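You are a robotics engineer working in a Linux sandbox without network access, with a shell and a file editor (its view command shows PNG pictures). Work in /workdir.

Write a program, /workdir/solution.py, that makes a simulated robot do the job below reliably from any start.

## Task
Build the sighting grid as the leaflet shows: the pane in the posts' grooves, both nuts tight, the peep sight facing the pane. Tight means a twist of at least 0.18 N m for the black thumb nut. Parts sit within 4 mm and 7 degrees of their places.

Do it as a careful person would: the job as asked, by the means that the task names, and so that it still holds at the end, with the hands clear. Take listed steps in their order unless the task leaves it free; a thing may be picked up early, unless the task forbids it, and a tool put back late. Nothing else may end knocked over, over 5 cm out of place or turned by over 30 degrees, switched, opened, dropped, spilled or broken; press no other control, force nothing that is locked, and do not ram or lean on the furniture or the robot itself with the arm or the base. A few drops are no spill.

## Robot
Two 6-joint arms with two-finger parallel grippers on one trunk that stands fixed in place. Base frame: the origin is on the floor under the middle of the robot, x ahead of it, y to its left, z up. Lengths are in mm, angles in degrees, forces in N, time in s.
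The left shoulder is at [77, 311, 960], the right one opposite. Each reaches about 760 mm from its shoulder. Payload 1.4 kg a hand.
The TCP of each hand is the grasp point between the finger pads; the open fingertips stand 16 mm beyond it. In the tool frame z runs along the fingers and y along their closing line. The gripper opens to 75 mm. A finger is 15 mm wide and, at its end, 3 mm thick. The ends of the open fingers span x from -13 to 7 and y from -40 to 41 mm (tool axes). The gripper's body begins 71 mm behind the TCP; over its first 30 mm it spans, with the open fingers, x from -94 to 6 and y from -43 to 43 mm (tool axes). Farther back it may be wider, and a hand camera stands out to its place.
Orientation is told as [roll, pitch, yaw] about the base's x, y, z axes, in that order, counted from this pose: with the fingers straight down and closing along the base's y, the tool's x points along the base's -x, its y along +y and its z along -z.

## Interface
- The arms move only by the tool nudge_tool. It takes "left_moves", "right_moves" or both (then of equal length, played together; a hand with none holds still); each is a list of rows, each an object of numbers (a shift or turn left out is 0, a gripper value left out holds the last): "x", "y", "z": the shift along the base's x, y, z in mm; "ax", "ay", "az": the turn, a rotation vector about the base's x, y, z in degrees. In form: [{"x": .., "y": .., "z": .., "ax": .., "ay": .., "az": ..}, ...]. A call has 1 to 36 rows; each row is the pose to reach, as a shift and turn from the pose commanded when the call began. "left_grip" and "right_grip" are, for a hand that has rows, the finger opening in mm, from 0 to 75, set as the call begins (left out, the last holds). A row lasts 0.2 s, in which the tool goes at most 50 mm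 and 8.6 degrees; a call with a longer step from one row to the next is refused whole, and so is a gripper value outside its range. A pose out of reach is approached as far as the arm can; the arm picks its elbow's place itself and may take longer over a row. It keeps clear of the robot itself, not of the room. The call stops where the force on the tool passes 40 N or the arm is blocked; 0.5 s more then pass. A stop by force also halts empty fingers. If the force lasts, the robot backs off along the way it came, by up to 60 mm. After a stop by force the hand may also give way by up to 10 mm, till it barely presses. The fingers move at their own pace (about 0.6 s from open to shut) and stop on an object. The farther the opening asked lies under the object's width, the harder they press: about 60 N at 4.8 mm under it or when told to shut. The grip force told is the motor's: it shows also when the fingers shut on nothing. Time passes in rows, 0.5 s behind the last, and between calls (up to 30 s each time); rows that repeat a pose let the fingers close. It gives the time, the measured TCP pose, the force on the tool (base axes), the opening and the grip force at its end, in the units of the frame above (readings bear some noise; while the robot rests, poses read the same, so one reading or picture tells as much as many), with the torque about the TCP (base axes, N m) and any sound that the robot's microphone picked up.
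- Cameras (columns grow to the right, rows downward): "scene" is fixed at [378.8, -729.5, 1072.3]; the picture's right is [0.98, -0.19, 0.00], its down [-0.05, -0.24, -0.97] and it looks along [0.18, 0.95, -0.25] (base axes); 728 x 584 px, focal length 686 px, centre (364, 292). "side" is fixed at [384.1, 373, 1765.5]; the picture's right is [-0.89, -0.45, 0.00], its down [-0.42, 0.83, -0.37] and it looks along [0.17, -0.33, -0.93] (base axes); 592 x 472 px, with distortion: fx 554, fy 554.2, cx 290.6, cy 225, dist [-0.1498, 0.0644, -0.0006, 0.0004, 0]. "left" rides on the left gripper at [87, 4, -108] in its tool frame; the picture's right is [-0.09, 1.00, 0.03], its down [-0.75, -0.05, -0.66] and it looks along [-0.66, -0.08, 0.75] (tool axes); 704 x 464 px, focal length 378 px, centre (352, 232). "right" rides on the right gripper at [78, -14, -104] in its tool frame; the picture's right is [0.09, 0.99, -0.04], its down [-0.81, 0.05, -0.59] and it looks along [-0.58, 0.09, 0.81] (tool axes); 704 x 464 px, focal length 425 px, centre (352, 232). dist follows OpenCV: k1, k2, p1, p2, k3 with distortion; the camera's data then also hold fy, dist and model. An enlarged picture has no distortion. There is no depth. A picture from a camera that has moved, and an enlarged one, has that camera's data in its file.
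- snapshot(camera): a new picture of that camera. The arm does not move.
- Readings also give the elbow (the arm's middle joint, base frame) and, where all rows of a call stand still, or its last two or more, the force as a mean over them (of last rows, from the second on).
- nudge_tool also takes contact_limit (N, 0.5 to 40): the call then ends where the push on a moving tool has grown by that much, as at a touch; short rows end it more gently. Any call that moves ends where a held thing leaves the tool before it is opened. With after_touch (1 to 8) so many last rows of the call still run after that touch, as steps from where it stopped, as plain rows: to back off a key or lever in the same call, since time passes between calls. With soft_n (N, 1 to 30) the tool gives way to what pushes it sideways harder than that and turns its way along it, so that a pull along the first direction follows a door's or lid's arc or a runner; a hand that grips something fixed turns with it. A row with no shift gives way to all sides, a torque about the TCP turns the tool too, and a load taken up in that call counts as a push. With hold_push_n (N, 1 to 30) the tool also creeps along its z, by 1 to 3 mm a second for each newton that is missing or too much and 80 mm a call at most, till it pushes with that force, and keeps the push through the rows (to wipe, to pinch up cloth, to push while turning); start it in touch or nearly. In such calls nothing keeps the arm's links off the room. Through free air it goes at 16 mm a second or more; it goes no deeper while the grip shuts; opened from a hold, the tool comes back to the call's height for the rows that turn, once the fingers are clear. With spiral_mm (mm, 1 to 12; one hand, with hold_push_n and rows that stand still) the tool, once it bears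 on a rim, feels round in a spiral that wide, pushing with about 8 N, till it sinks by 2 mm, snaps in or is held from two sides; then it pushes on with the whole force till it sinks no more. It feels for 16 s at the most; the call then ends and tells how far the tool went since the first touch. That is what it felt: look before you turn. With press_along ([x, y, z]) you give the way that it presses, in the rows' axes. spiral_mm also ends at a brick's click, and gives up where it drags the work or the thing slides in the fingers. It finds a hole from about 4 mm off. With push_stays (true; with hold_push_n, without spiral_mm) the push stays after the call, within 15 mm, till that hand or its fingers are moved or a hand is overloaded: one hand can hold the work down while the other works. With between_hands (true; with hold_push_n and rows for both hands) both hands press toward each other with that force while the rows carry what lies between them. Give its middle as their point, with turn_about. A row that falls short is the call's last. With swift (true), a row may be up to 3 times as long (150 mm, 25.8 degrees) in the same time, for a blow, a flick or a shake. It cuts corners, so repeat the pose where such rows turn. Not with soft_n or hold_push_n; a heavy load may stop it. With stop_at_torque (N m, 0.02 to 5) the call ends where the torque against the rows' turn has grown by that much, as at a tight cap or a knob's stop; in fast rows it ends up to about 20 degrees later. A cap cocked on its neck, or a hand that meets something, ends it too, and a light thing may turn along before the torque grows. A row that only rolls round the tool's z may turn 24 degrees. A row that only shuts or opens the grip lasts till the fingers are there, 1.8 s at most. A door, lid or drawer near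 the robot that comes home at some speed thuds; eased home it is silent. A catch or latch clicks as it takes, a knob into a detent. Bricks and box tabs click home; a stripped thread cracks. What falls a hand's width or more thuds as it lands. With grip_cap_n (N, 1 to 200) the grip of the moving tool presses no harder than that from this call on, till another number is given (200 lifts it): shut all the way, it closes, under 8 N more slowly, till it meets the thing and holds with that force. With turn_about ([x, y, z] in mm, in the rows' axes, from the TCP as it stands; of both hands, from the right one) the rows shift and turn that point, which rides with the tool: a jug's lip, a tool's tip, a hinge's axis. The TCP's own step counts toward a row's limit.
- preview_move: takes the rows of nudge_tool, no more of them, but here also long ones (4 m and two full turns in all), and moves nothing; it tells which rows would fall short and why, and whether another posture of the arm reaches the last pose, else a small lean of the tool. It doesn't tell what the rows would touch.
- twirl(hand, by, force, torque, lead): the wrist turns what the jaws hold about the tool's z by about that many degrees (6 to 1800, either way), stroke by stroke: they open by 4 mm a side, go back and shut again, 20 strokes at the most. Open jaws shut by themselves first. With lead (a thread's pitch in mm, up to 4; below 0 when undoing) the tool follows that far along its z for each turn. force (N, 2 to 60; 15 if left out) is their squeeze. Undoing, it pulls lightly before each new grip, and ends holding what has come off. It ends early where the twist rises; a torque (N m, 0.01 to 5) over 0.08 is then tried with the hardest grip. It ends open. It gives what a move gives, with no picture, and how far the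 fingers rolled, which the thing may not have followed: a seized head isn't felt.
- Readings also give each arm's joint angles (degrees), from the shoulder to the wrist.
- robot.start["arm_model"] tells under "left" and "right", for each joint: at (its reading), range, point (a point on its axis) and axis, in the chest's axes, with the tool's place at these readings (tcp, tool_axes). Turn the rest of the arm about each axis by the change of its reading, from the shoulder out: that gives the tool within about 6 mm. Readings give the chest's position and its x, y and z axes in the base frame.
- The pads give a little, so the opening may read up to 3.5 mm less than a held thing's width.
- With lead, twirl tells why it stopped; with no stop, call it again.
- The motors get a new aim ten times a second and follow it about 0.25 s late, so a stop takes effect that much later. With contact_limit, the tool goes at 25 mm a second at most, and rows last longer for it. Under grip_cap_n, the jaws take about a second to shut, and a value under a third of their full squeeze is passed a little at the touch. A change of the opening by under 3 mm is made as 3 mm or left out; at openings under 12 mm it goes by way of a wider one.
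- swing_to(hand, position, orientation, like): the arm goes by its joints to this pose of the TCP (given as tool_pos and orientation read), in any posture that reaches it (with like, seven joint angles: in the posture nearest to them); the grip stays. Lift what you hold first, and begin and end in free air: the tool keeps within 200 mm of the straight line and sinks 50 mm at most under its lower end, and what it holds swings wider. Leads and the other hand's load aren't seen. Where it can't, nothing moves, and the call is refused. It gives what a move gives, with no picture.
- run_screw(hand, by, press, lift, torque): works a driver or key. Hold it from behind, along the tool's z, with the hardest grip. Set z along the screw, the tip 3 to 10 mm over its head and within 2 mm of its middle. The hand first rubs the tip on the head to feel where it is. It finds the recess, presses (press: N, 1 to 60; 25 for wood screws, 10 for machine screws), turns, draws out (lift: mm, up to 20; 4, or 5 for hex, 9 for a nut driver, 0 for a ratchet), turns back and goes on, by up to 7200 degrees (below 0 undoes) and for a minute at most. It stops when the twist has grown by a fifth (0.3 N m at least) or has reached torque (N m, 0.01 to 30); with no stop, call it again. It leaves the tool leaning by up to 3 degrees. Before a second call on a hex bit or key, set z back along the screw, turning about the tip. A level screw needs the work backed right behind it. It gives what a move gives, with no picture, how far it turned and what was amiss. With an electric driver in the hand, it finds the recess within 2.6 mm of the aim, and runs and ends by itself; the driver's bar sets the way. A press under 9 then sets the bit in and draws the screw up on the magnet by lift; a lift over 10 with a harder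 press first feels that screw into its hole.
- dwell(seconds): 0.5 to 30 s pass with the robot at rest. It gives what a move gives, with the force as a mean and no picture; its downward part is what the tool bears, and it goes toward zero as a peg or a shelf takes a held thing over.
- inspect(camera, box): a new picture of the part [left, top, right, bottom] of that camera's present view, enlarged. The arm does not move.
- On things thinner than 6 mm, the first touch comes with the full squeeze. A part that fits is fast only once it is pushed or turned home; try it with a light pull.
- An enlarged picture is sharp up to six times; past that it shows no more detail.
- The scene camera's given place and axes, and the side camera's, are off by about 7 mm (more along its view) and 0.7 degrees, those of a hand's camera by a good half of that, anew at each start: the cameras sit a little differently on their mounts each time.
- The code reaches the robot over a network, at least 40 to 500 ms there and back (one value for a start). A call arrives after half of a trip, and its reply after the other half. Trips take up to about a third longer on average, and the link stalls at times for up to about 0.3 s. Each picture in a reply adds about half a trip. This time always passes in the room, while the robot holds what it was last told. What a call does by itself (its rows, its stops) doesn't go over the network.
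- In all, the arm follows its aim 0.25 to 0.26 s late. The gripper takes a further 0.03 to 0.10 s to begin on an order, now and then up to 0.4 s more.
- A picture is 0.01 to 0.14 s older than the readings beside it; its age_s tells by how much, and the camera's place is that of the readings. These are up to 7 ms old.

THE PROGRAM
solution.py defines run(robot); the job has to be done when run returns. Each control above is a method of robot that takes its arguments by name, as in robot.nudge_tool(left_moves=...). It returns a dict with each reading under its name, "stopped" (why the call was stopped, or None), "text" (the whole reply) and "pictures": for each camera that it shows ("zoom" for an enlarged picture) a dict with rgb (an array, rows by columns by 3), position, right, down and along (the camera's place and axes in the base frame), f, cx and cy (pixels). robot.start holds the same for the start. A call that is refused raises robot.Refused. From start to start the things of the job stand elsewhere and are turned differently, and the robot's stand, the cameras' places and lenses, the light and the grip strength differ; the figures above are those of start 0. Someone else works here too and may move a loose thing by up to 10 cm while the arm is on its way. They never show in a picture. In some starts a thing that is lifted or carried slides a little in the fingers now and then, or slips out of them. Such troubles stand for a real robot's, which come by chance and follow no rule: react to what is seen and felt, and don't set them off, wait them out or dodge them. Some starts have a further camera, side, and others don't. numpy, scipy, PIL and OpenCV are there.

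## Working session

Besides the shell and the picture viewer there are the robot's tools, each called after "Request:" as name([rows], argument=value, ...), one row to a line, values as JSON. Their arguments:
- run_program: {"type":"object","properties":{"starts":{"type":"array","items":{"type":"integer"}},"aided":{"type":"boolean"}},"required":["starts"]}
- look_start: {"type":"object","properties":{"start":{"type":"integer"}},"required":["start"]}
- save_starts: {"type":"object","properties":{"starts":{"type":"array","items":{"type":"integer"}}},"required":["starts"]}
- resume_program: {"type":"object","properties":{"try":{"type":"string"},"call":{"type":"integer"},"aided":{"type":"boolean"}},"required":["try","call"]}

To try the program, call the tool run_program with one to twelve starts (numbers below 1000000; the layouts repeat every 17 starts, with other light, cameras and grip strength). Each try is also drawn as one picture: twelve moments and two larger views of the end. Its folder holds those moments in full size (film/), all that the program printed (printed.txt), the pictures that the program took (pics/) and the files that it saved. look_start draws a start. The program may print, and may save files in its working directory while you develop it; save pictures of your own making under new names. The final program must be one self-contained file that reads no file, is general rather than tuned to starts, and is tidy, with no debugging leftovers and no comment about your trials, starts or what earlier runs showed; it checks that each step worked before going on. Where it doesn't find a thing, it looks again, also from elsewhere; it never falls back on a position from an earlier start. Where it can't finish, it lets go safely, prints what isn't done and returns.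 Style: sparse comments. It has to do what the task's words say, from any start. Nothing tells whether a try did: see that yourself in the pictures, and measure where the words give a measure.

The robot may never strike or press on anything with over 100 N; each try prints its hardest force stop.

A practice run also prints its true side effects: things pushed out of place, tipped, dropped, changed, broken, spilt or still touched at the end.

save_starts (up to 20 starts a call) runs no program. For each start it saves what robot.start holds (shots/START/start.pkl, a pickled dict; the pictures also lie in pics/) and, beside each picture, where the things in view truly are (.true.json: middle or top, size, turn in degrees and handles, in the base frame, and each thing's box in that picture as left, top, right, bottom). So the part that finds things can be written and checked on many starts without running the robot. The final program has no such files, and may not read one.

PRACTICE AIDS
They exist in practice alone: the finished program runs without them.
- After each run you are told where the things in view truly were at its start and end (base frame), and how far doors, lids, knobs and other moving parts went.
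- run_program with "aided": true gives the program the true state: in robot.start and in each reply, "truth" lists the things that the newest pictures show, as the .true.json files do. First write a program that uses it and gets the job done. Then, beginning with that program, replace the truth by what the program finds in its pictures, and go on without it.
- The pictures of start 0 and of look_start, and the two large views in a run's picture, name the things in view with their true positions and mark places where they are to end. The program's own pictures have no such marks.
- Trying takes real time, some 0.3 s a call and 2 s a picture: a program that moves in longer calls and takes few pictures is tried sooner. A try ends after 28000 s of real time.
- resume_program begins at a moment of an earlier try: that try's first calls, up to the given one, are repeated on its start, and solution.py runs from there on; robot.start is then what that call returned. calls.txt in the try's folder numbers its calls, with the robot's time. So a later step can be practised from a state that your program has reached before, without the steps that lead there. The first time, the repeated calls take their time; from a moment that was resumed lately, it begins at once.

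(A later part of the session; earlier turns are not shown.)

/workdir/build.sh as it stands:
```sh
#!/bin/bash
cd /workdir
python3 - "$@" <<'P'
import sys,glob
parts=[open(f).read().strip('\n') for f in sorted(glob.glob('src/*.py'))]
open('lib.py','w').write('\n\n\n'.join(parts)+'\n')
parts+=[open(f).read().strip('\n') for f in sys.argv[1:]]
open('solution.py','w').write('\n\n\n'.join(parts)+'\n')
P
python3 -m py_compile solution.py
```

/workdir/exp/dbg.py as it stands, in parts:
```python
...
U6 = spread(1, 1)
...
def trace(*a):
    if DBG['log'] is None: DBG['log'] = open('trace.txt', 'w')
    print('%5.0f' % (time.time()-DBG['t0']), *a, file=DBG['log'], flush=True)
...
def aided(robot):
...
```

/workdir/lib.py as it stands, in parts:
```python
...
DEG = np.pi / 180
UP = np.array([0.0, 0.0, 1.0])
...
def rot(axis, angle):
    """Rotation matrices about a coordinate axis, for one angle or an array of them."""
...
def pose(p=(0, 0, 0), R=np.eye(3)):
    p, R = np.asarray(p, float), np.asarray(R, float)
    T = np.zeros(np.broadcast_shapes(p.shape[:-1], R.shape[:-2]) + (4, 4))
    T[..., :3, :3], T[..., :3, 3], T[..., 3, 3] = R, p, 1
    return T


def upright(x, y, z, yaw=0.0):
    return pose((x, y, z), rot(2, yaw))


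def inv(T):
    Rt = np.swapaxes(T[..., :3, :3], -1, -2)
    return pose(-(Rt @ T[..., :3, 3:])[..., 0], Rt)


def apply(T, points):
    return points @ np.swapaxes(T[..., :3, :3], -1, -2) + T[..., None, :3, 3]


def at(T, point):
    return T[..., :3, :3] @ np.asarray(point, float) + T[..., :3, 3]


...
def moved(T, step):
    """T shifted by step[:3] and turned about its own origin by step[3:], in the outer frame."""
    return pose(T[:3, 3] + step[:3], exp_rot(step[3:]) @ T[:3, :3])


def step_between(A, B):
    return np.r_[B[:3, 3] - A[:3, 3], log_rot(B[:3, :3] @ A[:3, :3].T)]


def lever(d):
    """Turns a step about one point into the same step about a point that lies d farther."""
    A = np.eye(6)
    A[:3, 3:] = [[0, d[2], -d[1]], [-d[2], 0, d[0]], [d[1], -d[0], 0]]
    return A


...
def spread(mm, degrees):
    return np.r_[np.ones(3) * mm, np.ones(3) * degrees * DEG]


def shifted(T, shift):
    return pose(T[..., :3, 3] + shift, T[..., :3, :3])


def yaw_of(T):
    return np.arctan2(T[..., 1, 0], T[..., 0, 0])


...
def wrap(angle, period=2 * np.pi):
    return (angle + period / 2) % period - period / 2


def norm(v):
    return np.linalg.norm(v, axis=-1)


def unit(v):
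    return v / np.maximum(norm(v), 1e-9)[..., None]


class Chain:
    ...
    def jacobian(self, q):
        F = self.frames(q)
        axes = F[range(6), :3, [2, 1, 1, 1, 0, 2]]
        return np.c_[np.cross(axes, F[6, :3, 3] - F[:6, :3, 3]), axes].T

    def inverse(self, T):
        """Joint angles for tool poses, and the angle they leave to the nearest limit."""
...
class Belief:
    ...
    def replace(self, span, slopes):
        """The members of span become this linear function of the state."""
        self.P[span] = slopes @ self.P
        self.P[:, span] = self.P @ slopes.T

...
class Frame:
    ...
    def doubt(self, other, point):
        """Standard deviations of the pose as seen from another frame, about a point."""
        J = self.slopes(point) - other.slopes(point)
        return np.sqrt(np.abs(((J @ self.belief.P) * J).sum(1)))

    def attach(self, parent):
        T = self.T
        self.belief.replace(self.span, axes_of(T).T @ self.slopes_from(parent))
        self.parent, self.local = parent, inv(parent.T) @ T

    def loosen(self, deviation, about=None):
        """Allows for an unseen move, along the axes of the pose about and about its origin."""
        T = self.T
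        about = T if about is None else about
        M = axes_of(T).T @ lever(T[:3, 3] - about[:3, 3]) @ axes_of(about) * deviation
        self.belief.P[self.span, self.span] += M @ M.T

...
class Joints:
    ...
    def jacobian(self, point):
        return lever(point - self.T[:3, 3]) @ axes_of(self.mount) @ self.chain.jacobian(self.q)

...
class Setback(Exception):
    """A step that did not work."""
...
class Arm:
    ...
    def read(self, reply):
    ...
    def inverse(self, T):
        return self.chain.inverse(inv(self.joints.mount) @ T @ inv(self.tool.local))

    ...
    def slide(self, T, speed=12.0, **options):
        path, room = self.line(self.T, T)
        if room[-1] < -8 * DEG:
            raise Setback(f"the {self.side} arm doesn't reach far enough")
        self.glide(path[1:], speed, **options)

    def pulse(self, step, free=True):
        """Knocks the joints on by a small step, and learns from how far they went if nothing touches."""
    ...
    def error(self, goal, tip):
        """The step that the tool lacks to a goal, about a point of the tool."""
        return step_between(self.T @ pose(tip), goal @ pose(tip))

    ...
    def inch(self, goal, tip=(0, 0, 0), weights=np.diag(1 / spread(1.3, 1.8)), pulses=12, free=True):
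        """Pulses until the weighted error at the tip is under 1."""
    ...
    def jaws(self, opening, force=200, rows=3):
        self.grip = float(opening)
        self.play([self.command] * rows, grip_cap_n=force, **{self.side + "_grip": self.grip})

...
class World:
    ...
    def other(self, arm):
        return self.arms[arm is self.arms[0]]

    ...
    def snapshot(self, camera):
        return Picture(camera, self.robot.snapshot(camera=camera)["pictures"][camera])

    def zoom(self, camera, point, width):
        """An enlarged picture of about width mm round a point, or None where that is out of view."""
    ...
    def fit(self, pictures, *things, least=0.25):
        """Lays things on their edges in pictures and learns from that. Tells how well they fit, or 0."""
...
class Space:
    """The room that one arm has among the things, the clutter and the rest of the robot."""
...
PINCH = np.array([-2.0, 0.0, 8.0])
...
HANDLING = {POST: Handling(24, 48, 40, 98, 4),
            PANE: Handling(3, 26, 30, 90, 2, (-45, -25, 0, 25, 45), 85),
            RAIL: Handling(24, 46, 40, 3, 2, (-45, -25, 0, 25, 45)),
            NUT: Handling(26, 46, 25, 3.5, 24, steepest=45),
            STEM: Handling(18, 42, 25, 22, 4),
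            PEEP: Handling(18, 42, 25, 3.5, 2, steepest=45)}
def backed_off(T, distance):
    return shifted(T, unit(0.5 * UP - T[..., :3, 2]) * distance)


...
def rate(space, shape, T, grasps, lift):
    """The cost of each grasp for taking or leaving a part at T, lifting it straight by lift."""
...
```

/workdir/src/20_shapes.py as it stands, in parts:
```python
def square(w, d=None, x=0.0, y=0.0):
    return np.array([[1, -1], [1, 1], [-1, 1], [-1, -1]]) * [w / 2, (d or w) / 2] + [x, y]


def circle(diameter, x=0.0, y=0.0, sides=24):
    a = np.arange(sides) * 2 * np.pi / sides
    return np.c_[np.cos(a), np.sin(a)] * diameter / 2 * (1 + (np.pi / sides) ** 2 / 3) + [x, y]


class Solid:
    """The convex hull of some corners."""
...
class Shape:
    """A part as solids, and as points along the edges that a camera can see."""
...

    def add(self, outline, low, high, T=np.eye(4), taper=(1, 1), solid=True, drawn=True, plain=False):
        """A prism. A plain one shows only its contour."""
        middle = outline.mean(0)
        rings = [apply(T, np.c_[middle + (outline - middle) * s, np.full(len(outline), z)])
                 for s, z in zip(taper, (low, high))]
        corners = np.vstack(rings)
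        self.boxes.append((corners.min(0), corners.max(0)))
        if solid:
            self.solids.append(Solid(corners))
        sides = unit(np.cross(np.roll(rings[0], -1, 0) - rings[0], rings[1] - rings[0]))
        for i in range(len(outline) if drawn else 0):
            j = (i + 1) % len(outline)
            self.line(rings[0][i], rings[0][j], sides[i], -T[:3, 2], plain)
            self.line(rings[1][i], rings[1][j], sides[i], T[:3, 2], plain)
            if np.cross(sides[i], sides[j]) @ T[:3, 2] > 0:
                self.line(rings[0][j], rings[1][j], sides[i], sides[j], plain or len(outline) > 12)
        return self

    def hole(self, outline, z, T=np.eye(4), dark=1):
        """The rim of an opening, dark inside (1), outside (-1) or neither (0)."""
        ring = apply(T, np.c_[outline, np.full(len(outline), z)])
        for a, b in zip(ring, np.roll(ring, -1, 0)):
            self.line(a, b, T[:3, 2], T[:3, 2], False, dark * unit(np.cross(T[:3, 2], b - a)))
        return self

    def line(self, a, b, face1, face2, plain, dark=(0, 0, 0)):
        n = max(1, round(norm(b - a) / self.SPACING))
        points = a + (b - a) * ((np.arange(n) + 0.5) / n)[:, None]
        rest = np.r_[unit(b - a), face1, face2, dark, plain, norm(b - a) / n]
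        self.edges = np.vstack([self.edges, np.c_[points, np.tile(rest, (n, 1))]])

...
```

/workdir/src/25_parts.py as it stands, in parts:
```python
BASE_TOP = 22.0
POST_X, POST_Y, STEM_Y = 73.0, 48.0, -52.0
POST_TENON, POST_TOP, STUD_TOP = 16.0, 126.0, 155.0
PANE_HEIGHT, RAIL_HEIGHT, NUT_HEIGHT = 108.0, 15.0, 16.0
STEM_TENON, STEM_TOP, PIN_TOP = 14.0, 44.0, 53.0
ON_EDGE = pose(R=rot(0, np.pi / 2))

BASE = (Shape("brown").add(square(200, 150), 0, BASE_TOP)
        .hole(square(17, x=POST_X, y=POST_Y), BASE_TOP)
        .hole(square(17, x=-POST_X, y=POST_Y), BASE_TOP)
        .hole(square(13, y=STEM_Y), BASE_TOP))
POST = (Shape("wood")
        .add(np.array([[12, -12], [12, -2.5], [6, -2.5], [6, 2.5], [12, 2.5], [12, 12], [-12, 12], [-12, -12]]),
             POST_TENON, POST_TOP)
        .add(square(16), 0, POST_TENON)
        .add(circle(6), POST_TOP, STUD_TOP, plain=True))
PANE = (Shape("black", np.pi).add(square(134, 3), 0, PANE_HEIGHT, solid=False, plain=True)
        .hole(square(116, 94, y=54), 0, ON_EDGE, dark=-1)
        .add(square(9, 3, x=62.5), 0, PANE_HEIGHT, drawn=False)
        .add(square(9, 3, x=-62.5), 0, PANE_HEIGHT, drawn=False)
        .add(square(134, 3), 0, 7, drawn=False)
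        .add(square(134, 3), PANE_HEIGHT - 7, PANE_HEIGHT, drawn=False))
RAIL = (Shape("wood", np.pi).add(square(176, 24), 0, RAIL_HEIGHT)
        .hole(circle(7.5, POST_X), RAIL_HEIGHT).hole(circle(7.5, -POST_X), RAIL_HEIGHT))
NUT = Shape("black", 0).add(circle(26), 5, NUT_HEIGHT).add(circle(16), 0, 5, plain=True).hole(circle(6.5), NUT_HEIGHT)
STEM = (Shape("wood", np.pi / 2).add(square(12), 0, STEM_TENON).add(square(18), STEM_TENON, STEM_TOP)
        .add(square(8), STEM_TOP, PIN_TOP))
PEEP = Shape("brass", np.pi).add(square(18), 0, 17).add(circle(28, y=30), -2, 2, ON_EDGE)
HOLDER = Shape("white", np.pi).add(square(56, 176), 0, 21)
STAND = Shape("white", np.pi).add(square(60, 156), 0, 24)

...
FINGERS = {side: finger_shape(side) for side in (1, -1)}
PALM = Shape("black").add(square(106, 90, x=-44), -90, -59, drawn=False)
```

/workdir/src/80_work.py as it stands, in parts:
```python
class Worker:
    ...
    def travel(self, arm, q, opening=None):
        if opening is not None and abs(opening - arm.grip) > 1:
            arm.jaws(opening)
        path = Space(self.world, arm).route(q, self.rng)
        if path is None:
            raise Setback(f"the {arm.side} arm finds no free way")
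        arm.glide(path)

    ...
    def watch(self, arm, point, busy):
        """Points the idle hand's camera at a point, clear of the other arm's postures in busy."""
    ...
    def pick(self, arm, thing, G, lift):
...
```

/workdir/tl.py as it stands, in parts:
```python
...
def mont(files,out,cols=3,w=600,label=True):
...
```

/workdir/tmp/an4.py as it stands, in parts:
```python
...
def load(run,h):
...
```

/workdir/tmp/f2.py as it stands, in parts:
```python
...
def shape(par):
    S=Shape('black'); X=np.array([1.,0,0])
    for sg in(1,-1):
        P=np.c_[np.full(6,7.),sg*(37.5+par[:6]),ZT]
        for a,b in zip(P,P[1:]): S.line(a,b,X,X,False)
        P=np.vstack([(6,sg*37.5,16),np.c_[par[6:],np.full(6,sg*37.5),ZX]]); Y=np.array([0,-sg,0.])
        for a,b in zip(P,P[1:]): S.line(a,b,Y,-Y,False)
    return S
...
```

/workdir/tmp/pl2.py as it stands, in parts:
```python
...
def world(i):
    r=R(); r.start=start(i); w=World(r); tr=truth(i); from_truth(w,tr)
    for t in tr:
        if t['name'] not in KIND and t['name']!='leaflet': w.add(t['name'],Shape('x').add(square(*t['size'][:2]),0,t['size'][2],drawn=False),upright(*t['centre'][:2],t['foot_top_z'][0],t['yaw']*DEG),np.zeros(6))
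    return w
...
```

View /workdir/tmp/a.png

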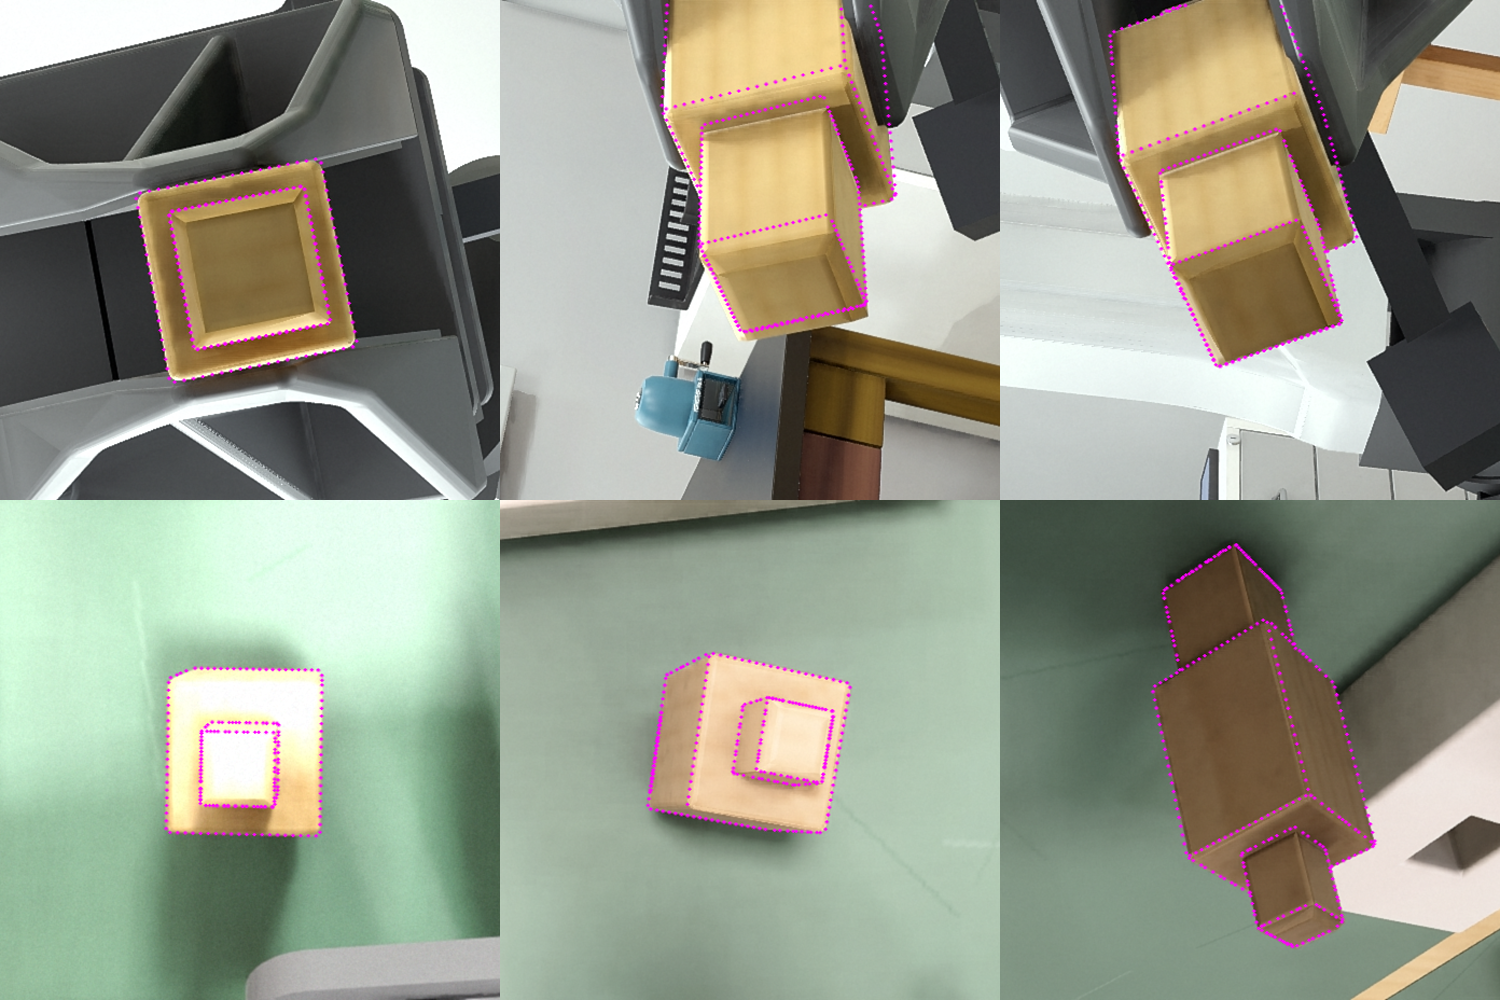

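```bash
cd /workdir && python3 - <<'E'
s=open('src/25_parts.py').read()
b=s.index("HOLDER =")
s='''BASE_TOP = 22.0
POST_X, POST_Y, STEM_Y = 74.0, 48.0, -52.0
TENON, POST_TOP, STUD_TOP = 16.0, 126.0, 155.0
PANE_HEIGHT, RAIL_HEIGHT, NUT_HEIGHT = 108.0, 15.0, 16.0
STEM_TOP, PIN_TOP = 42.0, 53.0
ON_EDGE = pose(R=rot(0, np.pi / 2))
GROOVED = np.array([[12, -12], [12, -2.2], [6.2, -2.2], [6.2, 2.2], [12, 2.2], [12, 12], [-12, 12], [-12, -12]])

BASE = (Shape("brown").add(square(200, 150), 0, BASE_TOP)
        .hole(square(17.2, x=POST_X, y=POST_Y), BASE_TOP)
        .hole(square(17.2, x=-POST_X, y=POST_Y), BASE_TOP)
        .hole(square(12.9, y=STEM_Y), BASE_TOP))
POST = (Shape("wood").add(GROOVED, TENON, POST_TOP)
        .add(square(16), 0, 1.2, taper=(0.85, 1), plain=True).add(square(16), 1.2, TENON, plain=True)
        .add(circle(5.8), POST_TOP, STUD_TOP - 0.5, plain=True))
PANE = (Shape("black", np.pi).add(square(134, 3), 0, PANE_HEIGHT, solid=False, plain=True)
        .hole(square(114, 94, y=54), 0, ON_EDGE, dark=-1)
        .add(square(10, 3, x=62), 0, PANE_HEIGHT, drawn=False)
        .add(square(10, 3, x=-62), 0, PANE_HEIGHT, drawn=False)
        .add(square(134, 3), 0, 7, drawn=False)
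        .add(square(134, 3), PANE_HEIGHT - 7, PANE_HEIGHT, drawn=False))
RAIL = (Shape("wood", np.pi).add(square(176, 24), 0, RAIL_HEIGHT)
        .hole(circle(7.6, POST_X), RAIL_HEIGHT).hole(circle(7.6, -POST_X), RAIL_HEIGHT))
NUT = (Shape("black", 0).add(circle(25.7), 5.8, NUT_HEIGHT - 0.8).add(circle(15.8), 0, 5.8, plain=True)
       .hole(circle(6.8), NUT_HEIGHT))
STEM = (Shape("wood", np.pi / 2).add(square(18), TENON, STEM_TOP)
        .add(square(12), 0, 1.2, taper=(0.8, 1), plain=True).add(square(12), 1.2, TENON, plain=True)
        .add(square(8), STEM_TOP, PIN_TOP - 0.5, plain=True))
PEEP = Shape("brass", np.pi).add(square(18), 0, 16.8).add(circle(28.2, y=30), -2, 2, ON_EDGE)
'''+s[b:]
s=s.replace('''        .add(square(16), 0, 1.2, taper=(0.85, 1), plain=True).add(square(16), 1.2, TENON, plain=True)
''','''        .add(square(16), 0.6, TENON, plain=True)
''').replace('''        .add(square(12), 0, 1.2, taper=(0.8, 1), plain=True).add(square(12), 1.2, TENON, plain=True)
''','''        .add(square(12), 0.6, TENON, plain=True)
''')
s=s.replace('''PANE = (Shape("black", np.pi).add(square(134, 3), 0, PANE_HEIGHT, solid=False, plain=True)
        .hole(square(114, 94, y=54), 0, ON_EDGE, dark=-1)
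        .add(square(10, 3, x=62), 0, PANE_HEIGHT, drawn=False)
        .add(square(10, 3, x=-62), 0, PANE_HEIGHT, drawn=False)
        .add(square(134, 3), 0, 7, drawn=False)
        .add(square(134, 3), PANE_HEIGHT - 7, PANE_HEIGHT, drawn=False))''','''PANE = (Shape("black", np.pi)
        .add(square(10, 3, x=62), 0, PANE_HEIGHT, plain=True).add(square(10, 3, x=-62), 0, PANE_HEIGHT, plain=True)
        .add(square(134, 3), 0, 7, plain=True).add(square(134, 3), PANE_HEIGHT - 7, PANE_HEIGHT, plain=True))''')
open('src/25_parts.py','w').write(s)

s=open('src/20_shapes.py').read()
s=s.replace("T=np.eye(4), taper=(1, 1), solid=True, drawn=True, plain=False","T=np.eye(4), plain=False")
s=s.replace('''        middle = outline.mean(0)
        rings = [apply(T, np.c_[middle + (outline - middle) * s, np.full(len(outline), z)])
                 for s, z in zip(taper, (low, high))]
''','''        rings = [apply(T, np.c_[outline, np.full(len(outline), z)]) for z in (low, high)]
''').replace('''        if solid:
            self.solids.append(Solid(corners))''','''        self.solids.append(Solid(corners))''').replace("range(len(outline) if drawn else 0)","range(len(outline))")
s=s.replace('''    def hole(self, outline, z, T=np.eye(4), dark=1):
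        """The rim of an opening, dark inside (1), outside (-1) or neither (0)."""
        ring = apply(T, np.c_[outline, np.full(len(outline), z)])
        for a, b in zip(ring, np.roll(ring, -1, 0)):
            self.line(a, b, T[:3, 2], T[:3, 2], False, dark * unit(np.cross(T[:3, 2], b - a)))''','''    def hole(self, outline, z):
        """The rim of a dark opening in a top face."""
        ring = np.c_[outline, np.full(len(outline), z)]
        for a, b in zip(ring, np.roll(ring, -1, 0)):
            self.line(a, b, UP, UP, False, unit(np.cross(UP, b - a)))''')
open('src/20_shapes.py','w').write(s)
s=open('src/25_parts.py').read().replace(", -90, -59, drawn=False)",", -90, -59)")
open('src/25_parts.py','w').write(s)
E
cat > src/75_seats.py <<'E'
class Seat:
    """Where a part belongs. It goes in straight down by depth, with its ends at +-reach along its x."""

    def __init__(self, shape, hosts, where, depth, reach, play):
        self.shape, self.hosts, self.where = shape, hosts, where
        self.depth, self.reach, self.play = depth, reach, play
        self.part = None

    def above(self, height):
        """The part's pose when it is this high over the mouth."""
        return self.where() @ pose((0, 0, self.depth + height))


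def socket(shape, base, x, y, yaw=0.0):
    return Seat(shape, [base], lambda: base.T @ upright(x, y, BASE_TOP - TENON, yaw), TENON, 8, 0.7)


def across(posts, mouth, depth):
    """The level pose midway between the posts at a height of theirs, lowered by depth."""
    a, b = (at(post.T, mouth) for post in posts)
    return upright(*((a + b) / 2 - depth * UP), np.arctan2(b[1] - a[1], b[0] - a[0]))


def grooves(posts):
    depth = POST_TOP - TENON
    return Seat(PANE, posts, lambda: across(posts, (9, 0, POST_TOP), depth), depth, 65, 0.35)


def studs(posts):
    depth = STUD_TOP - POST_TOP
    return Seat(RAIL, posts, lambda: across(posts, (0, 0, STUD_TOP), depth), depth, POST_X, 0.55)


def stud(post):
    top = POST_TOP + RAIL_HEIGHT
    return Seat(NUT, [post], lambda: post.T @ pose((0, 0, top)), STUD_TOP - top, 0, 0.5)


def pin(stem, base):
    def where():
        quarters = np.round(yaw_of(inv(stem.T) @ base.T) / (np.pi / 2))
        return stem.T @ upright(0, 0, STEM_TOP, quarters * np.pi / 2)
    return Seat(PEEP, [stem], where, PIN_TOP - STEM_TOP, 4, 0.6)
E
cat >> src/80_work.py <<'E'

    def goal(self, arm, seat, height):
        """The tool's pose that holds its load this high over a seat's mouth."""
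        T, period = seat.above(height), seat.shape.period
        turn = yaw_of(inv(T) @ arm.load.T)
        return T @ upright(0, 0, 0, turn - wrap(turn, period) if period else turn) @ inv(arm.load.local)

    def heights(self, thing, seat):
        """How high the two ends of a part are over a seat's mouth."""
        return apply(inv(seat.above(0)) @ thing.T, np.outer((-1, 1), (seat.reach, 0, 0)))[:, 2]

    def look_at_seat(self, arm, thing, seat):
        mouth = seat.above(5)
        spots = [at(mouth, (x, 0, 0)) for x in ((-seat.reach, seat.reach) if seat.reach > 30 else (0,))]
        pictures = [self.world.snapshot(arm.side)]
        pictures += [self.world.zoom(camera, mouth[:3, 3], 70 + 1.6 * seat.reach) for camera in self.world.fixed]
        pictures += [self.world.zoom(self.world.other(arm).side, spot, 80) for spot in spots]
        return [self.world.fit([p for p in pictures if p], t) for t in (*seat.hosts, thing)]

    def aim(self, arm, seat):
        """Brings the load onto the arc along which the shoulder alone lowers it into the mouth."""
        thing, tip = arm.load, arm.load.local[:3, 3]
        rows = [np.eye(6)[3:] / (2 * DEG)]
        for x in (-seat.reach, seat.reach):
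            end = at(thing.T, (x, 0, 0))
            way, skew = arm.joints.jacobian(end)[:3, 1], np.eye(3)
            skew[:2, 2] = -way[:2] / way[2]
            rows.append(skew @ lever(end - thing.place)[:3] / np.sqrt(2) / np.array([[seat.play], [seat.play], [2.2]]))
        weights, goal = np.vstack(rows), self.goal(arm, seat, 0)
        swing = arm.joints.jacobian(goal[:3, 3])[:, 1]
        goal = moved(goal, swing * 3.0 / swing[2])
        aimed = norm(weights @ arm.error(goal, tip)) < 1.25
        trace(" aim", norm(weights @ arm.error(goal, tip)), arm.error(goal, tip) / U6, "doubt", thing.doubt(seat.hosts[0], thing.place) / U6)
        if not aimed:
            arm.inch(goal, tip, weights)
        return aimed

    def lower(self, arm, seat):
        """Lets the shoulder sink until the load is in the mouth or rests on its rim."""
        for _ in range(4):
            height = self.heights(arm.load, seat).max()
            trace(" lower", self.heights(arm.load, seat), arm.error(self.goal(arm, seat, 0), arm.load.local[:3, 3]) / U6)
            if height < -1.5:
                return
            arm.pulse(np.eye(6)[1] * (height + 2.5) / -arm.joints.jacobian(arm.load.place)[2, 1], free=False)

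    def insert(self, arm, seat):
        thing = arm.load
        for attempt in range(6):
            thing.loosen(spread(0.5, 0.7), arm.T @ pose(PINCH))
            self.look_at_seat(arm, thing, seat)
            if attempt == 0:
                arm.slide(self.goal(arm, seat, 5), 6)
            for _ in range(4):
                if self.aim(arm, seat):
                    break
                self.look_at_seat(arm, thing, seat)
            self.lower(arm, seat)
            arm.slide(self.goal(arm, seat, -8), 3)
            trace(" entered", self.heights(thing, seat))
            thing.loosen(spread(0.5, 1), arm.T @ pose(PINCH))
            for host in seat.hosts:
                self.unsettle(host)
            self.look_at_seat(arm, thing, seat)
            trace(" seen", self.heights(thing, seat), step_between(seat.above(0), thing.T) / U6)
            if self.heights(thing, seat).max() < -2.5:
                return
            arm.slide(self.goal(arm, seat, 5), 6)
            for host in seat.hosts:
                self.unsettle(host)
        raise Setback(f"the {thing.name} doesn't go in")

    def unsettle(self, thing):
        """Allows for what a touch may have done to a thing."""
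        if thing.parent is self.world.table:
            thing.loosen(spread((1, 1, 0), (0, 0, 0.5)))
        else:
            thing.loosen(spread((0.3, 0.3, 0.1), (0.8, 0.8, 1.5)))
            self.unsettle(thing.parent)

    def push_home(self, arm, seat):
        for _ in range(3):
            arm.slide(self.goal(arm, seat, -seat.depth - 2), 8)
            trace(" home", self.heights(arm.load, seat) + seat.depth, arm.error(self.goal(arm, seat, -seat.depth), arm.load.local[:3, 3]) / U6)
            if self.heights(arm.load, seat).max() < 1.5 - seat.depth:
                return

    def release(self, arm, host):
        thing = arm.load
        thing.attach(host)
        arm.load = None
        arm.jaws(HANDLING[thing.shape].opening)
        thing.loosen(spread(1.5, 2))
        arm.slide(backed_off(arm.T, 50))
E
cat >> exp/dbg.py <<'E'
def choose(W, things, seat):
    w = W.world; res = []
    for t in things:
        H = HANDLING[t.shape]; n = 24 if t.shape is NUT else round(2*np.pi/t.shape.period)
        for a in w.arms:
            S = Space(w, a, [t], True); Q = seat.where()@pose(R=rot(2, np.arange(n)*2*np.pi/n))
            if t.shape is NUT: c1 = rate(S, t.shape, Q[0], H.grasps, seat.depth+10).reshape(24, -1); c1 = np.array([np.roll(c1, -j, 0).ravel() for j in range(24)])
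            else: c1 = rate(S, t.shape, Q[:, None], H.grasps, seat.depth+10)
            c = .5*rate(S, t.shape, t.T, H.grasps, 30)+c1+H.costs; j = np.unravel_index(c.argmin(), c.shape)
            res.append((c[j], a, t, H.grasps[j[1]], Q[j[0]]))
    return min(res, key=lambda r: r[0])
def bring(W, things, seat):
    c, a, t, G, Q = choose(W, things, seat); things.remove(t); w = W.world
    trace('=====', t.name, a.side, c, 'tilt', np.arctan2(-G[2, 0], -G[2, 2])/DEG)
    busy = a.inverse(np.array([t.T@G, backed_off(t.T@G, 50), Q@G, shifted(Q@G, (seat.depth+20)*UP), backed_off(Q@G, 50)]))[0]
    W.watch(w.other(a), seat.above(0)[:3, 3], busy)
    W.pick(a, t, G, 32)
    W.travel(a, a.inverse(shifted(Q, (seat.depth+18)*UP)@inv(t.local))[0])
    return a, t
def mount(W, things, seat):
    a, t = bring(W, things, seat)
    W.insert(a, seat); W.push_home(a, seat); W.release(a, seat.hosts[0] if len(seat.hosts) == 1 else seat.hosts[0].parent)
    W.look_at_seat(a, t, seat); trace('RESULT', t.name, step_between(seat.where(), t.T)/U6)
    return t
E
cat > exp/e12.py <<'E'
def run(robot):
    W, w, g = aided(robot); B = g(BASE)[0]; P = g(POST)
    posts = [mount(W, P, socket(POST, B, -POST_X, POST_Y)), mount(W, P, socket(POST, B, POST_X, POST_Y, np.pi))]
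    mount(W, g(PANE), grooves(posts)); mount(W, g(RAIL), studs(posts))
    stem = mount(W, g(STEM), socket(STEM, B, 0, STEM_Y)); mount(W, g(PEEP), pin(stem, B))
E
./build.sh exp/dbg.py exp/e12.py
```

```text
(no output)
```

Request:
run_program(starts=[1], aided=true)

```text
start 1: the program crashed; ended at 148 s after 139 calls; force stops 0; side effects: none; picture: runs/023_start1/film.png
truly, at the start (base frame, mm): grid frame base middle [432.0, 0.0, 746.0], turned -97.0 degrees; grooved post middle [365.0, 156.0, 818.0], turned 165.0 degrees; grooved post middle [427.0, 152.0, 818.0], turned 9.0 degrees; grid pane middle [448.0, -192.0, 793.0], turned -16.0 degrees; top rail middle [263.0, -72.0, 743.0], turned -90.0 degrees; sight stem middle [257.0, 134.0, 762.0], turned 79.0 degrees; peep sight middle [230.0, 59.0, 757.0], turned -57.0 degrees; black thumb nut middle [342.0, -300.0, 743.0], turned 54.0 degrees; black thumb nut middle [228.0, -233.0, 743.0], turned -17.0 degrees; post holder middle [427.0, 152.0, 746.0], turned -93.0 degrees; pane holder middle [448.0, -190.0, 747.0], turned -106.0 degrees; wooden palm middle [454.0, 304.0, 783.0], turned -126.0 degrees; thick thumb middle [280.0, 362.0, 763.0], turned -73.0 degrees; brass column middle [451.0, -377.0, 812.0], turned -85.0 degrees; prism arm middle [257.0, -380.0, 750.0], turned -130.0 degrees; column holder middle [451.0, -377.0, 749.0], turned -85.0 degrees
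truly, at the end (base frame, mm): grid frame base middle [432.0, 0.0, 746.0], turned -97.0 degrees; grooved post middle [489.0, 67.0, 819.0], turned -96.0 degrees; grooved post middle [470.0, -79.0, 819.0], turned 83.0 degrees; grid pane middle [446.0, -193.0, 793.0], turned -13.0 degrees; top rail middle [263.0, -72.0, 743.0], turned -90.0 degrees; sight stem middle [257.0, 134.0, 762.0], turned 79.0 degrees; peep sight middle [230.0, 59.0, 757.0], turned -57.0 degrees; black thumb nut middle [342.0, -300.0, 743.0], turned 54.0 degrees; black thumb nut middle [228.0, -233.0, 743.0], turned -17.0 degrees; pane holder middle [446.0, -196.0, 747.0], turned -103.0 degrees; brass column middle [451.0, -377.0, 812.0], turned -85.0 degrees; column holder middle [451.0, -377.0, 749.0], turned -85.0 degrees; post holder middle [427.0, 153.0, 746.0], turned -93.0 degrees; leaflet middle [670.0, -57.0, 868.0], turned -91.0 degrees; prism arm middle [257.0, -380.0, 750.0], turned -130.0 degrees; wooden palm middle [454.0, 304.0, 783.0], turned -126.0 degrees
Traceback (most recent call last):
  File "solution.py", line 1360, in run
    mount(W, g(PANE), grooves(posts)); mount(W, g(RAIL), studs(posts))
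    ~~~~~^^^^^^^^^^^^^^^^^^^^^^^^^^^^
  File "solution.py", line 1351, in mount
    a, t = bring(W, things, seat)
           ~~~~~^^^^^^^^^^^^^^^^^
  File "solution.py", line 1347, in bring
    W.pick(a, t, G, 32)
    ~~~~~~^^^^^^^^^^^^^
  File "solution.py", line 1190, in pick
    arm.slide(shifted(arm.T, lift * UP), 8)
    ~~~~~~~~~^^^^^^^^^^^^^^^^^^^^^^^^^^^^^^
  File "solution.py", line 790, in slide
    self.glide(path[1:], speed, **options)
    ~~~~~~~~~~^^^^^^^^^^^^^^^^^^^^^^^^^^^^
  File "solution.py", line 777, in glide
    self.play(commands + [middle + lead * half] * 2 + [middle + self.PRELOAD], **options)
    ~~~~~~~~~^^^^^^^^^^^^^^^^^^^^^^^^^^^^^^^^^^^^^^^^^^^^^^^^^^^^^^^^^^^^^^^^^^^^^^^^^^^^
  File "solution.py", line 740, in play
    raise Setback(f"the {self.side} arm was stopped: {reply['stopped']}")
<run_path>.Setback: the right arm was stopped: stopped in row 6 (right hand): the held thing left the tool; the commanded pose is now the measured one
```

```bash
cd /workdir && tail -n +25 runs/023_start1/trace.txt | cut -c1-150 | sed 's/grooved //; s/grid frame //'; tail -5 runs/023_start1/calls.txt | cut -c1-250
```

```text
    6 ===== post left 0.3741893524181499 tilt 35.0
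   11   fit 25 finger left:86/0.61 left:85/0.55 [0. 0. 0. 0. 0. 0.]
   11   fit 26 post left:112/0.65 [-0.11 -0.11  0.02 -0.07  0.1  -0.01]
   13   fit 27 post left:140/0.50 [-0.05  0.06  0.06  0.05  0.04 -0.07]
   14   fit 28 post left:161/0.54 [-0.03 -0.05  0.01 -0.03  0.02  0.07]
   15 at grasp [-0.61 -0.42 -0.25 -0.1   0.01 -0.03]
   17 opening 23.5 38.8
   17   fit 29 post left:143/0.55 [-0.12 -2.62 -0.35 -0.75  0.41  1.34]
   20   fit 30 post left:129/0.56 [ 0.03 -1.18  0.06 -0.52 -0.48 -1.02]
   20 in hand [-1.84 -0.25  0.98 -0.66 -1.19 -0.13] 23.5
   28   fit 31 base left:75/0.93 scene:262/0.68 side:71/0.92 right:208/0.37 [-0.   -0.03  0.05  0.   -0.    0.01]
   28   fit 32 post left:128/0.40 scene:267/0.65 right:135/0.00 [-1.78 -1.32 -2.2  -0.33  0.69 -0.99]
   30  aim 7.2049254460032595 [ 4.23 -3.03  0.41 -0.35 -0.94  0.05] doubt [0.37 0.57 0.31 0.24 0.21 0.27]
   37   fit 33 base left:79/0.94 scene:234/0.72 side:69/0.94 right:175/0.42 [-0.02  0.    0.01 -0.    0.   -0.  ]
   37   fit 34 post left:130/0.41 scene:311/0.62 right:267/0.01 [-0.08  0.28 -0.1  -0.04  0.04  0.05]
   37  aim 0.8619931850658746 [-0.16 -0.58  0.22  0.14 -0.33  0.03] doubt [0.26 0.41 0.24 0.19 0.15 0.2 ]
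   37  lower [2.79 2.88] [-1.26  0.11 -2.83  0.33 -0.02  0.03]
   38  lower [-2.97 -2.91] [-0.34 -0.84  2.94  0.13 -0.49  0.  ]
   40  entered [-7.87 -7.85]
   42   fit 35 base left:97/0.89 scene:217/0.68 side:68/0.91 right:154/0.50 [-0.01  0.02  0.   -0.   -0.    0.07]
   42   fit 36 post left:126/0.43 scene:321/0.59 right:281/0.01 [ 0.34  0.14 -0.36  0.13 -0.04 -0.1 ]
   42  seen [-7.9 -7.9] [ 0.61  0.59 -7.9  -0.   -0.06 -0.25]
   44  home [1.14 1.08] [-1.49 -0.16 -1.11 -0.21  0.13  0.3 ]
   48   fit 37 base left:62/0.91 scene:196/0.73 side:97/0.90 right:118/0.65 [-0.02 -0.04  0.01  0.    0.   -0.01]
   48   fit 38 post left:111/0.49 scene:304/0.49 right:264/0.37 [-0.1   1.67 -2.56  0.03  0.41  0.31]
   48 RESULT post [ 1.33  1.88 -1.44  0.25  0.28  0.03]
   48 ===== post left 0.5871128750401794 tilt 45.0
   52   fit 39 finger left:87/0.58 left:85/0.54 [ 0.02  0.05  0.09 -0.02 -0.01 -0.01]
   52   fit 40 post left:148/0.40 [ 0.01 -0.17 -0.01 -0.09 -0.01 -0.12]
   53   fit 41 post left:176/0.39 [ 0.03  0.05  0.01  0.04 -0.02 -0.12]
   54   fit 42 post left:189/0.43 [ 0.03  0.11  0.02  0.08 -0.02 -0.13]
   55 at grasp [ 0.18 -0.86  0.54  0.27  0.03 -0.09]
   56 opening 23.5 35.3
   57   fit 43 post left:122/0.50 [ 0.9   0.26 -0.03  0.21 -0.36 -1.64]
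   59   fit 44 post left:149/0.47 [-0.1  -0.37 -0.05  0.14  0.11  0.09]
   59 in hand [ 0.01 -0.54  1.19  1.13  0.46  1.23] 23.5
   66   fit 45 base scene:88/0.55 side:77/0.93 right:227/0.00 [ 0.01  0.17  0.01 -0.    0.   -0.04]
   66   fit 46 post left:118/0.59 right:247/0.39 [-0.92  1.51 -1.53  0.54  0.8   0.31]
   68  aim 5.543967779763511 [ 3.32 -2.83  1.44 -0.39 -0.93 -0.08] doubt [1.74 1.52 1.56 0.29 0.52 0.5 ]
   73   fit 47 base scene:81/0.56 side:79/0.92 right:244/0.11 [-0.01  0.04  0.01 -0.    0.   -0.01]
   73   fit 48 post left:149/0.57 right:248/0.40 [-0.21  0.21 -0.53  0.07  0.07  0.08]
   73  aim 0.3741620794776245 [ 0.2   0.06  0.32  0.   -0.41 -0.01] doubt [1.67 1.49 1.55 0.28 0.46 0.38]
   73  lower [2.76 2.69] [-0.52  0.92 -2.73  0.24 -0.2  -0.01]
   74  lower [-2.76 -2.74] [ 0.87 -0.08  2.75 -0.13 -0.54 -0.08]
   76  entered [-2.13 -2.14]
   78   fit 49 base scene:86/0.64 side:79/0.90 right:224/0.04 [-0.02  0.21  0.01 -0.    0.    0.01]
   79   fit 50 post left:117/0.57 right:228/0.37 [ 0.12  0.03 -0.09  0.03  0.16 -0.18]
   79  seen [-2.07 -2.09] [ 1.32 -1.28 -2.08 -0.09 -0.24 -0.18]
   82   fit 51 base scene:81/0.62 side:81/0.91 right:228/0.02 [-0.03 -0.08  0.01 -0.   -0.   -0.01]
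   82   fit 52 post left:118/0.58 right:256/0.40 [-0.16  0.13 -0.01  0.02  0.2  -0.04]
   82  aim 7.945825101865462 [ 3.6  -4.41  0.41 -0.91 -0.85  0.19] doubt [1.65 1.47 1.51 0.29 0.45 0.5 ]
   86   fit 53 base scene:86/0.66 side:79/0.94 right:230/0.09 [-0.02  0.01  0.01 -0.    0.    0.01]
   86   fit 54 post left:116/0.60 right:247/0.40 [ 0.    0.07 -0.11  0.02  0.02 -0.06]
   86  aim 0.45651910672582463 [-0.03 -0.32  0.45 -0.18 -0.34  0.23] doubt [1.63 1.45 1.5  0.27 0.41 0.43]
   86  lower [2.61 2.59] [-0.75  0.55 -2.6   0.06 -0.13  0.23]
   87  lower [-2.85 -2.74] [ 0.29 -1.06  2.79 -0.45 -0.41  0.23]
   89  entered [-2.55 -2.39]
   91   fit 55 base scene:81/0.65 side:78/0.93 right:221/0.01 [-0.    0.02  0.01 -0.    0.    0.01]
   91   fit 56 post left:116/0.60 right:233/0.38 [-0.25 -0.08  0.04 -0.02  0.16 -0.13]
   91  seen [-2.43 -2.28] [ 0.25  1.17 -2.36  0.53  0.01 -0.18]
   95   fit 57 base scene:84/0.66 side:80/0.94 right:221/0.07 [-0.03 -0.03  0.   -0.   -0.    0.  ]
   95   fit 58 post left:116/0.63 right:261/0.41 [-0.1  -0.07  0.02  0.01  0.12 -0.06]
   95  aim 7.242195050300717 [ 3.92 -4.1   1.8  -0.96 -0.99  0.1 ] doubt [1.63 1.45 1.48 0.28 0.42 0.49]
  100   fit 59 base scene:77/0.69 side:81/0.92 right:247/0.07 [-0.01  0.01  0.   -0.    0.    0.  ]
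  100   fit 60 post left:116/0.63 right:243/0.38 [-0.02  0.27 -0.21  0.05  0.05 -0.03]
  100  aim 0.6849412901275761 [ 0.38 -0.19 -0.09 -0.3  -0.28 -0.12] doubt [1.62 1.43 1.48 0.27 0.38 0.43]
  100  lower [3.13 3.14] [-0.34  0.68 -3.14 -0.05 -0.08 -0.12]
  101  lower [-1.45 -1.34] [ 0.7  -1.19  1.39 -0.45 -0.47 -0.11]
  102  lower [-3.3  -3.14] [ 1.68 -1.64  3.22 -0.67 -0.57 -0.09]
  104  entered [-2.91 -2.86]
  106   fit 61 base scene:83/0.67 side:81/0.94 right:215/0.01 [-0.01 -0.01  0.   -0.   -0.    0.01]
  106   fit 62 post left:116/0.57 right:240/0.37 [-0.85 -0.09 -0.06 -0.21  0.34  0.32]
  106  seen [-2.84 -2.86] [-1.88  1.75 -2.85 -0.02  0.55  0.32]
  109  home [12.94 13.15] [ -3.8   -0.79 -13.05  -0.54   1.48   0.01]
  111  home [12.96 13.15] [ -4.15  -0.77 -13.05  -0.49   1.5   -0.02]
  114  home [12.82 12.98] [ -4.5   -0.34 -12.9   -0.38   1.56  -0.01]
  118   fit 63 base scene:87/0.72 side:100/0.94 right:215/0.00 [-0.01 -0.07  0.    0.   -0.    0.01]
  118   fit 64 post left:118/0.40 side:72/0.80 right:231/0.00 [-4.31 -1.03 -0.64 -0.57  1.47 -0.04]
  118 RESULT post [ 0.18 -0.63 12.27 -0.2  -0.09 -0.04]
  118 ===== grid pane right 0.6978193419660715 tilt 40.0
  123   fit 65 finger right:92/0.54 right:87/0.51 [ 0.1  -0.01 -0.18 -0.02  0.02  0.35]
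  123   fit 66 grid pane right:113/0.34 [ 0.35  0.98  0.1   0.71 -0.2   0.36]
  124   fit 67 grid pane right:158/0.38 [-0.14 -0.33  0.01 -0.18  0.05  0.04]
  125   fit 68 grid pane right:182/0.28 [-0.08 -0.22  0.   -0.13  0.03 -0.  ]
  126 at grasp [ 0.19  0.95  0.42 -0.14  0.02 -0.04]
  127 opening 2.1 30.8
  128   fit 69 grid pane right:118/0.51 [ 0.65  2.36  0.06  1.37 -0.42  2.95]
135 142.5 s nudge_tool
136 144.7 s nudge_tool
137 144.7 s snapshot
138 146.9 s nudge_tool
139 147.7 s swing_to
```

```bash
cd /workdir && cat > v.sh <<'E'
#!/bin/bash
# v.sh run cols width pattern...
cd /workdir; rm -f tmp/a.png
python3 - "$@" <<'P'
import sys
from tl import *
r,c,w,*ps=sys.argv[1:]
fs=[f for p in ps for f in sorted(glob.glob(f'runs/{r}/'+(('fit%03d_*'%int(p)) if p.isdigit() else p)))]
mont(fs,'tmp/a.png',int(c),int(w)); print(len(fs),'pictures')
P
E
chmod +x v.sh; ./v.sh '023*' 4 480 31 45 46 64 66 69
```

```text
10 pictures
```

View /workdir/tmp/a.png

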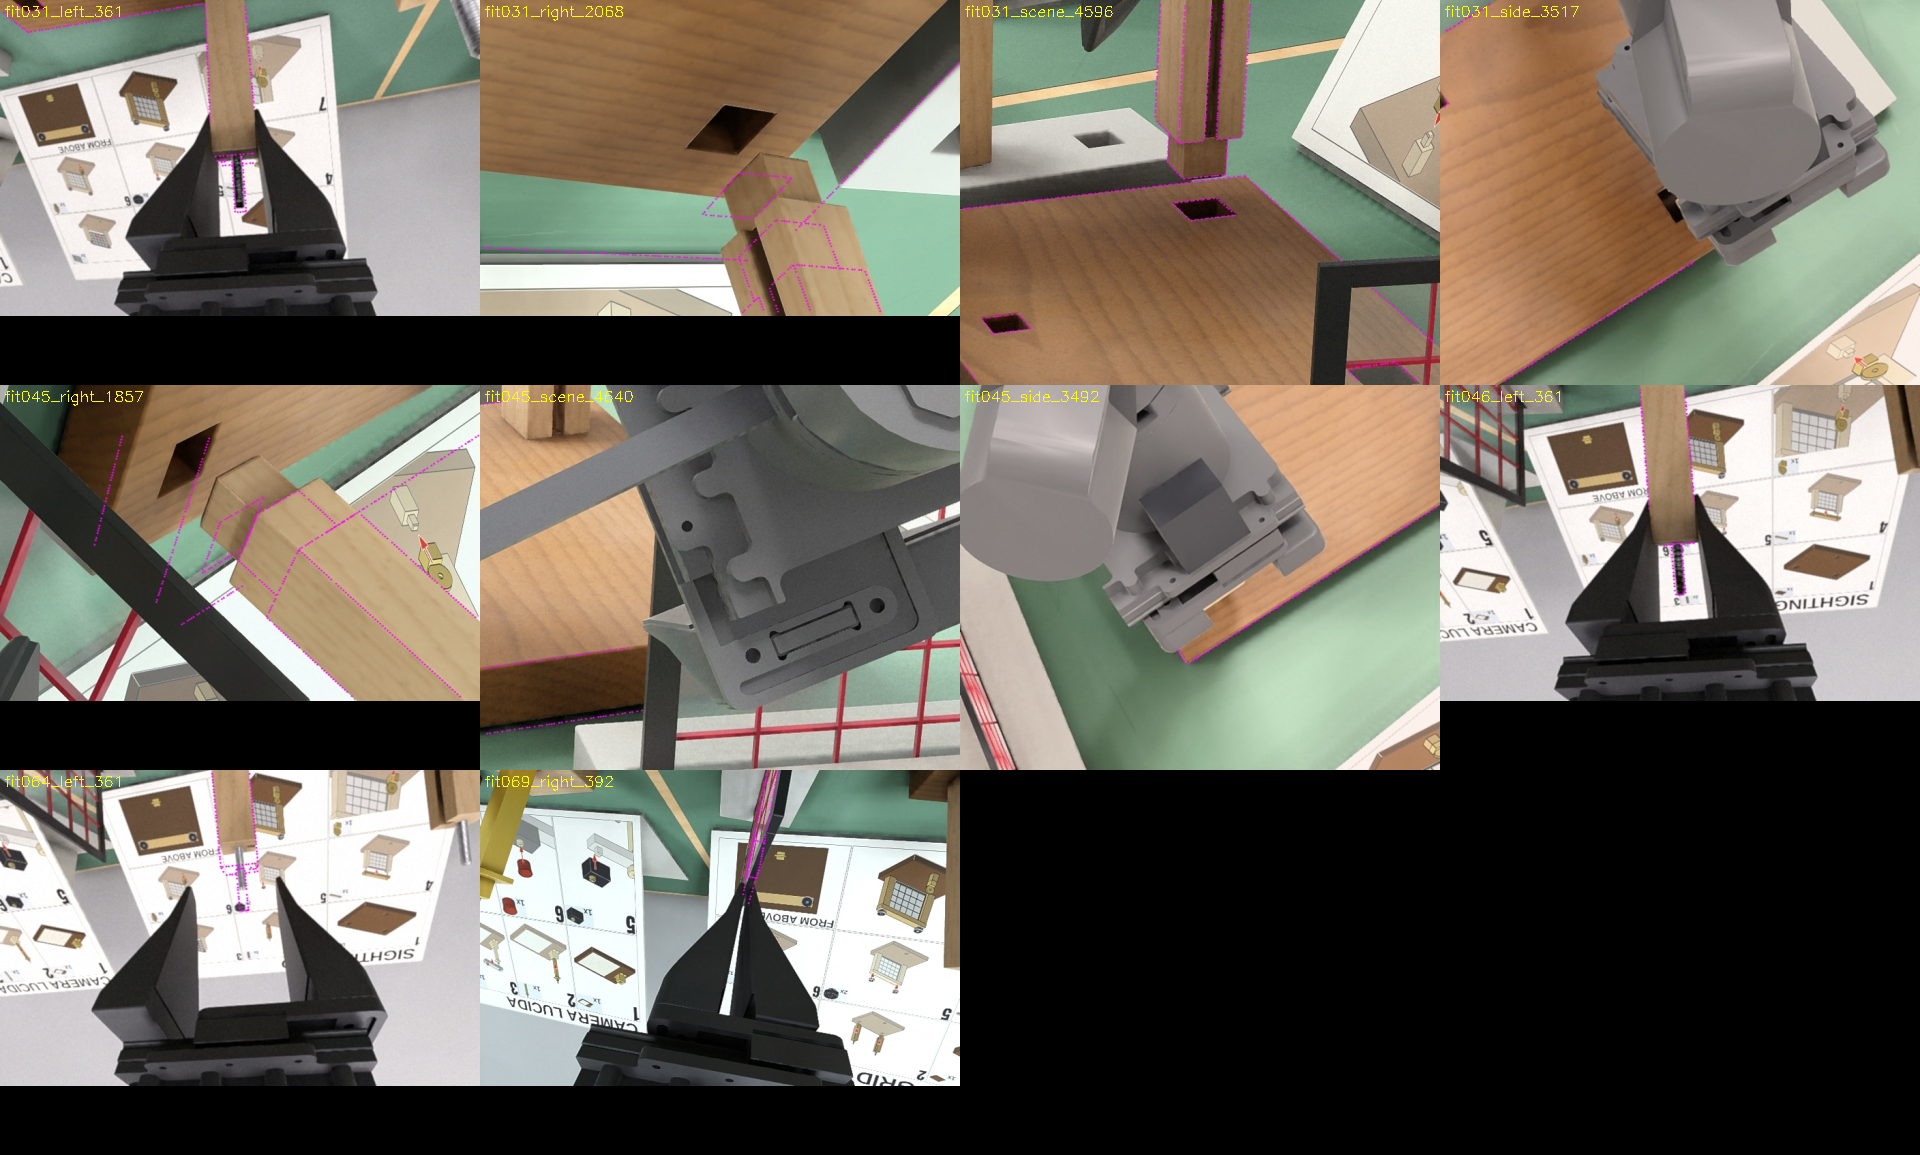

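```bash
cd /workdir && ls runs/023_start1/film runs/023_start1/pics | head -30 | tr '\n' ' '; ls runs/023_start1/pics | wc -l; du -sh runs; df -h /workdir | tail -1
```

```text
runs/023_start1/film: 00_0s.png 01_9s.png 02_22s.png 03_34s.png 04_46s.png 05_59s.png 06_85s.png 07_96s.png 08_107s.png 09_121s.png 10_137s.png 11_148s.png  runs/023_start1/pics: 000_left.json 000_left.png 000_right.json 000_right.png 000_scene.json 000_scene.png 000_side.json 000_side.png 004_scene.json 004_scene.png 005_side.json 005_side.png 006_left.json 006_left.png 007_right.json 156
858M	runs
/dev/vda        252G  2.8G   79G   4% /
```

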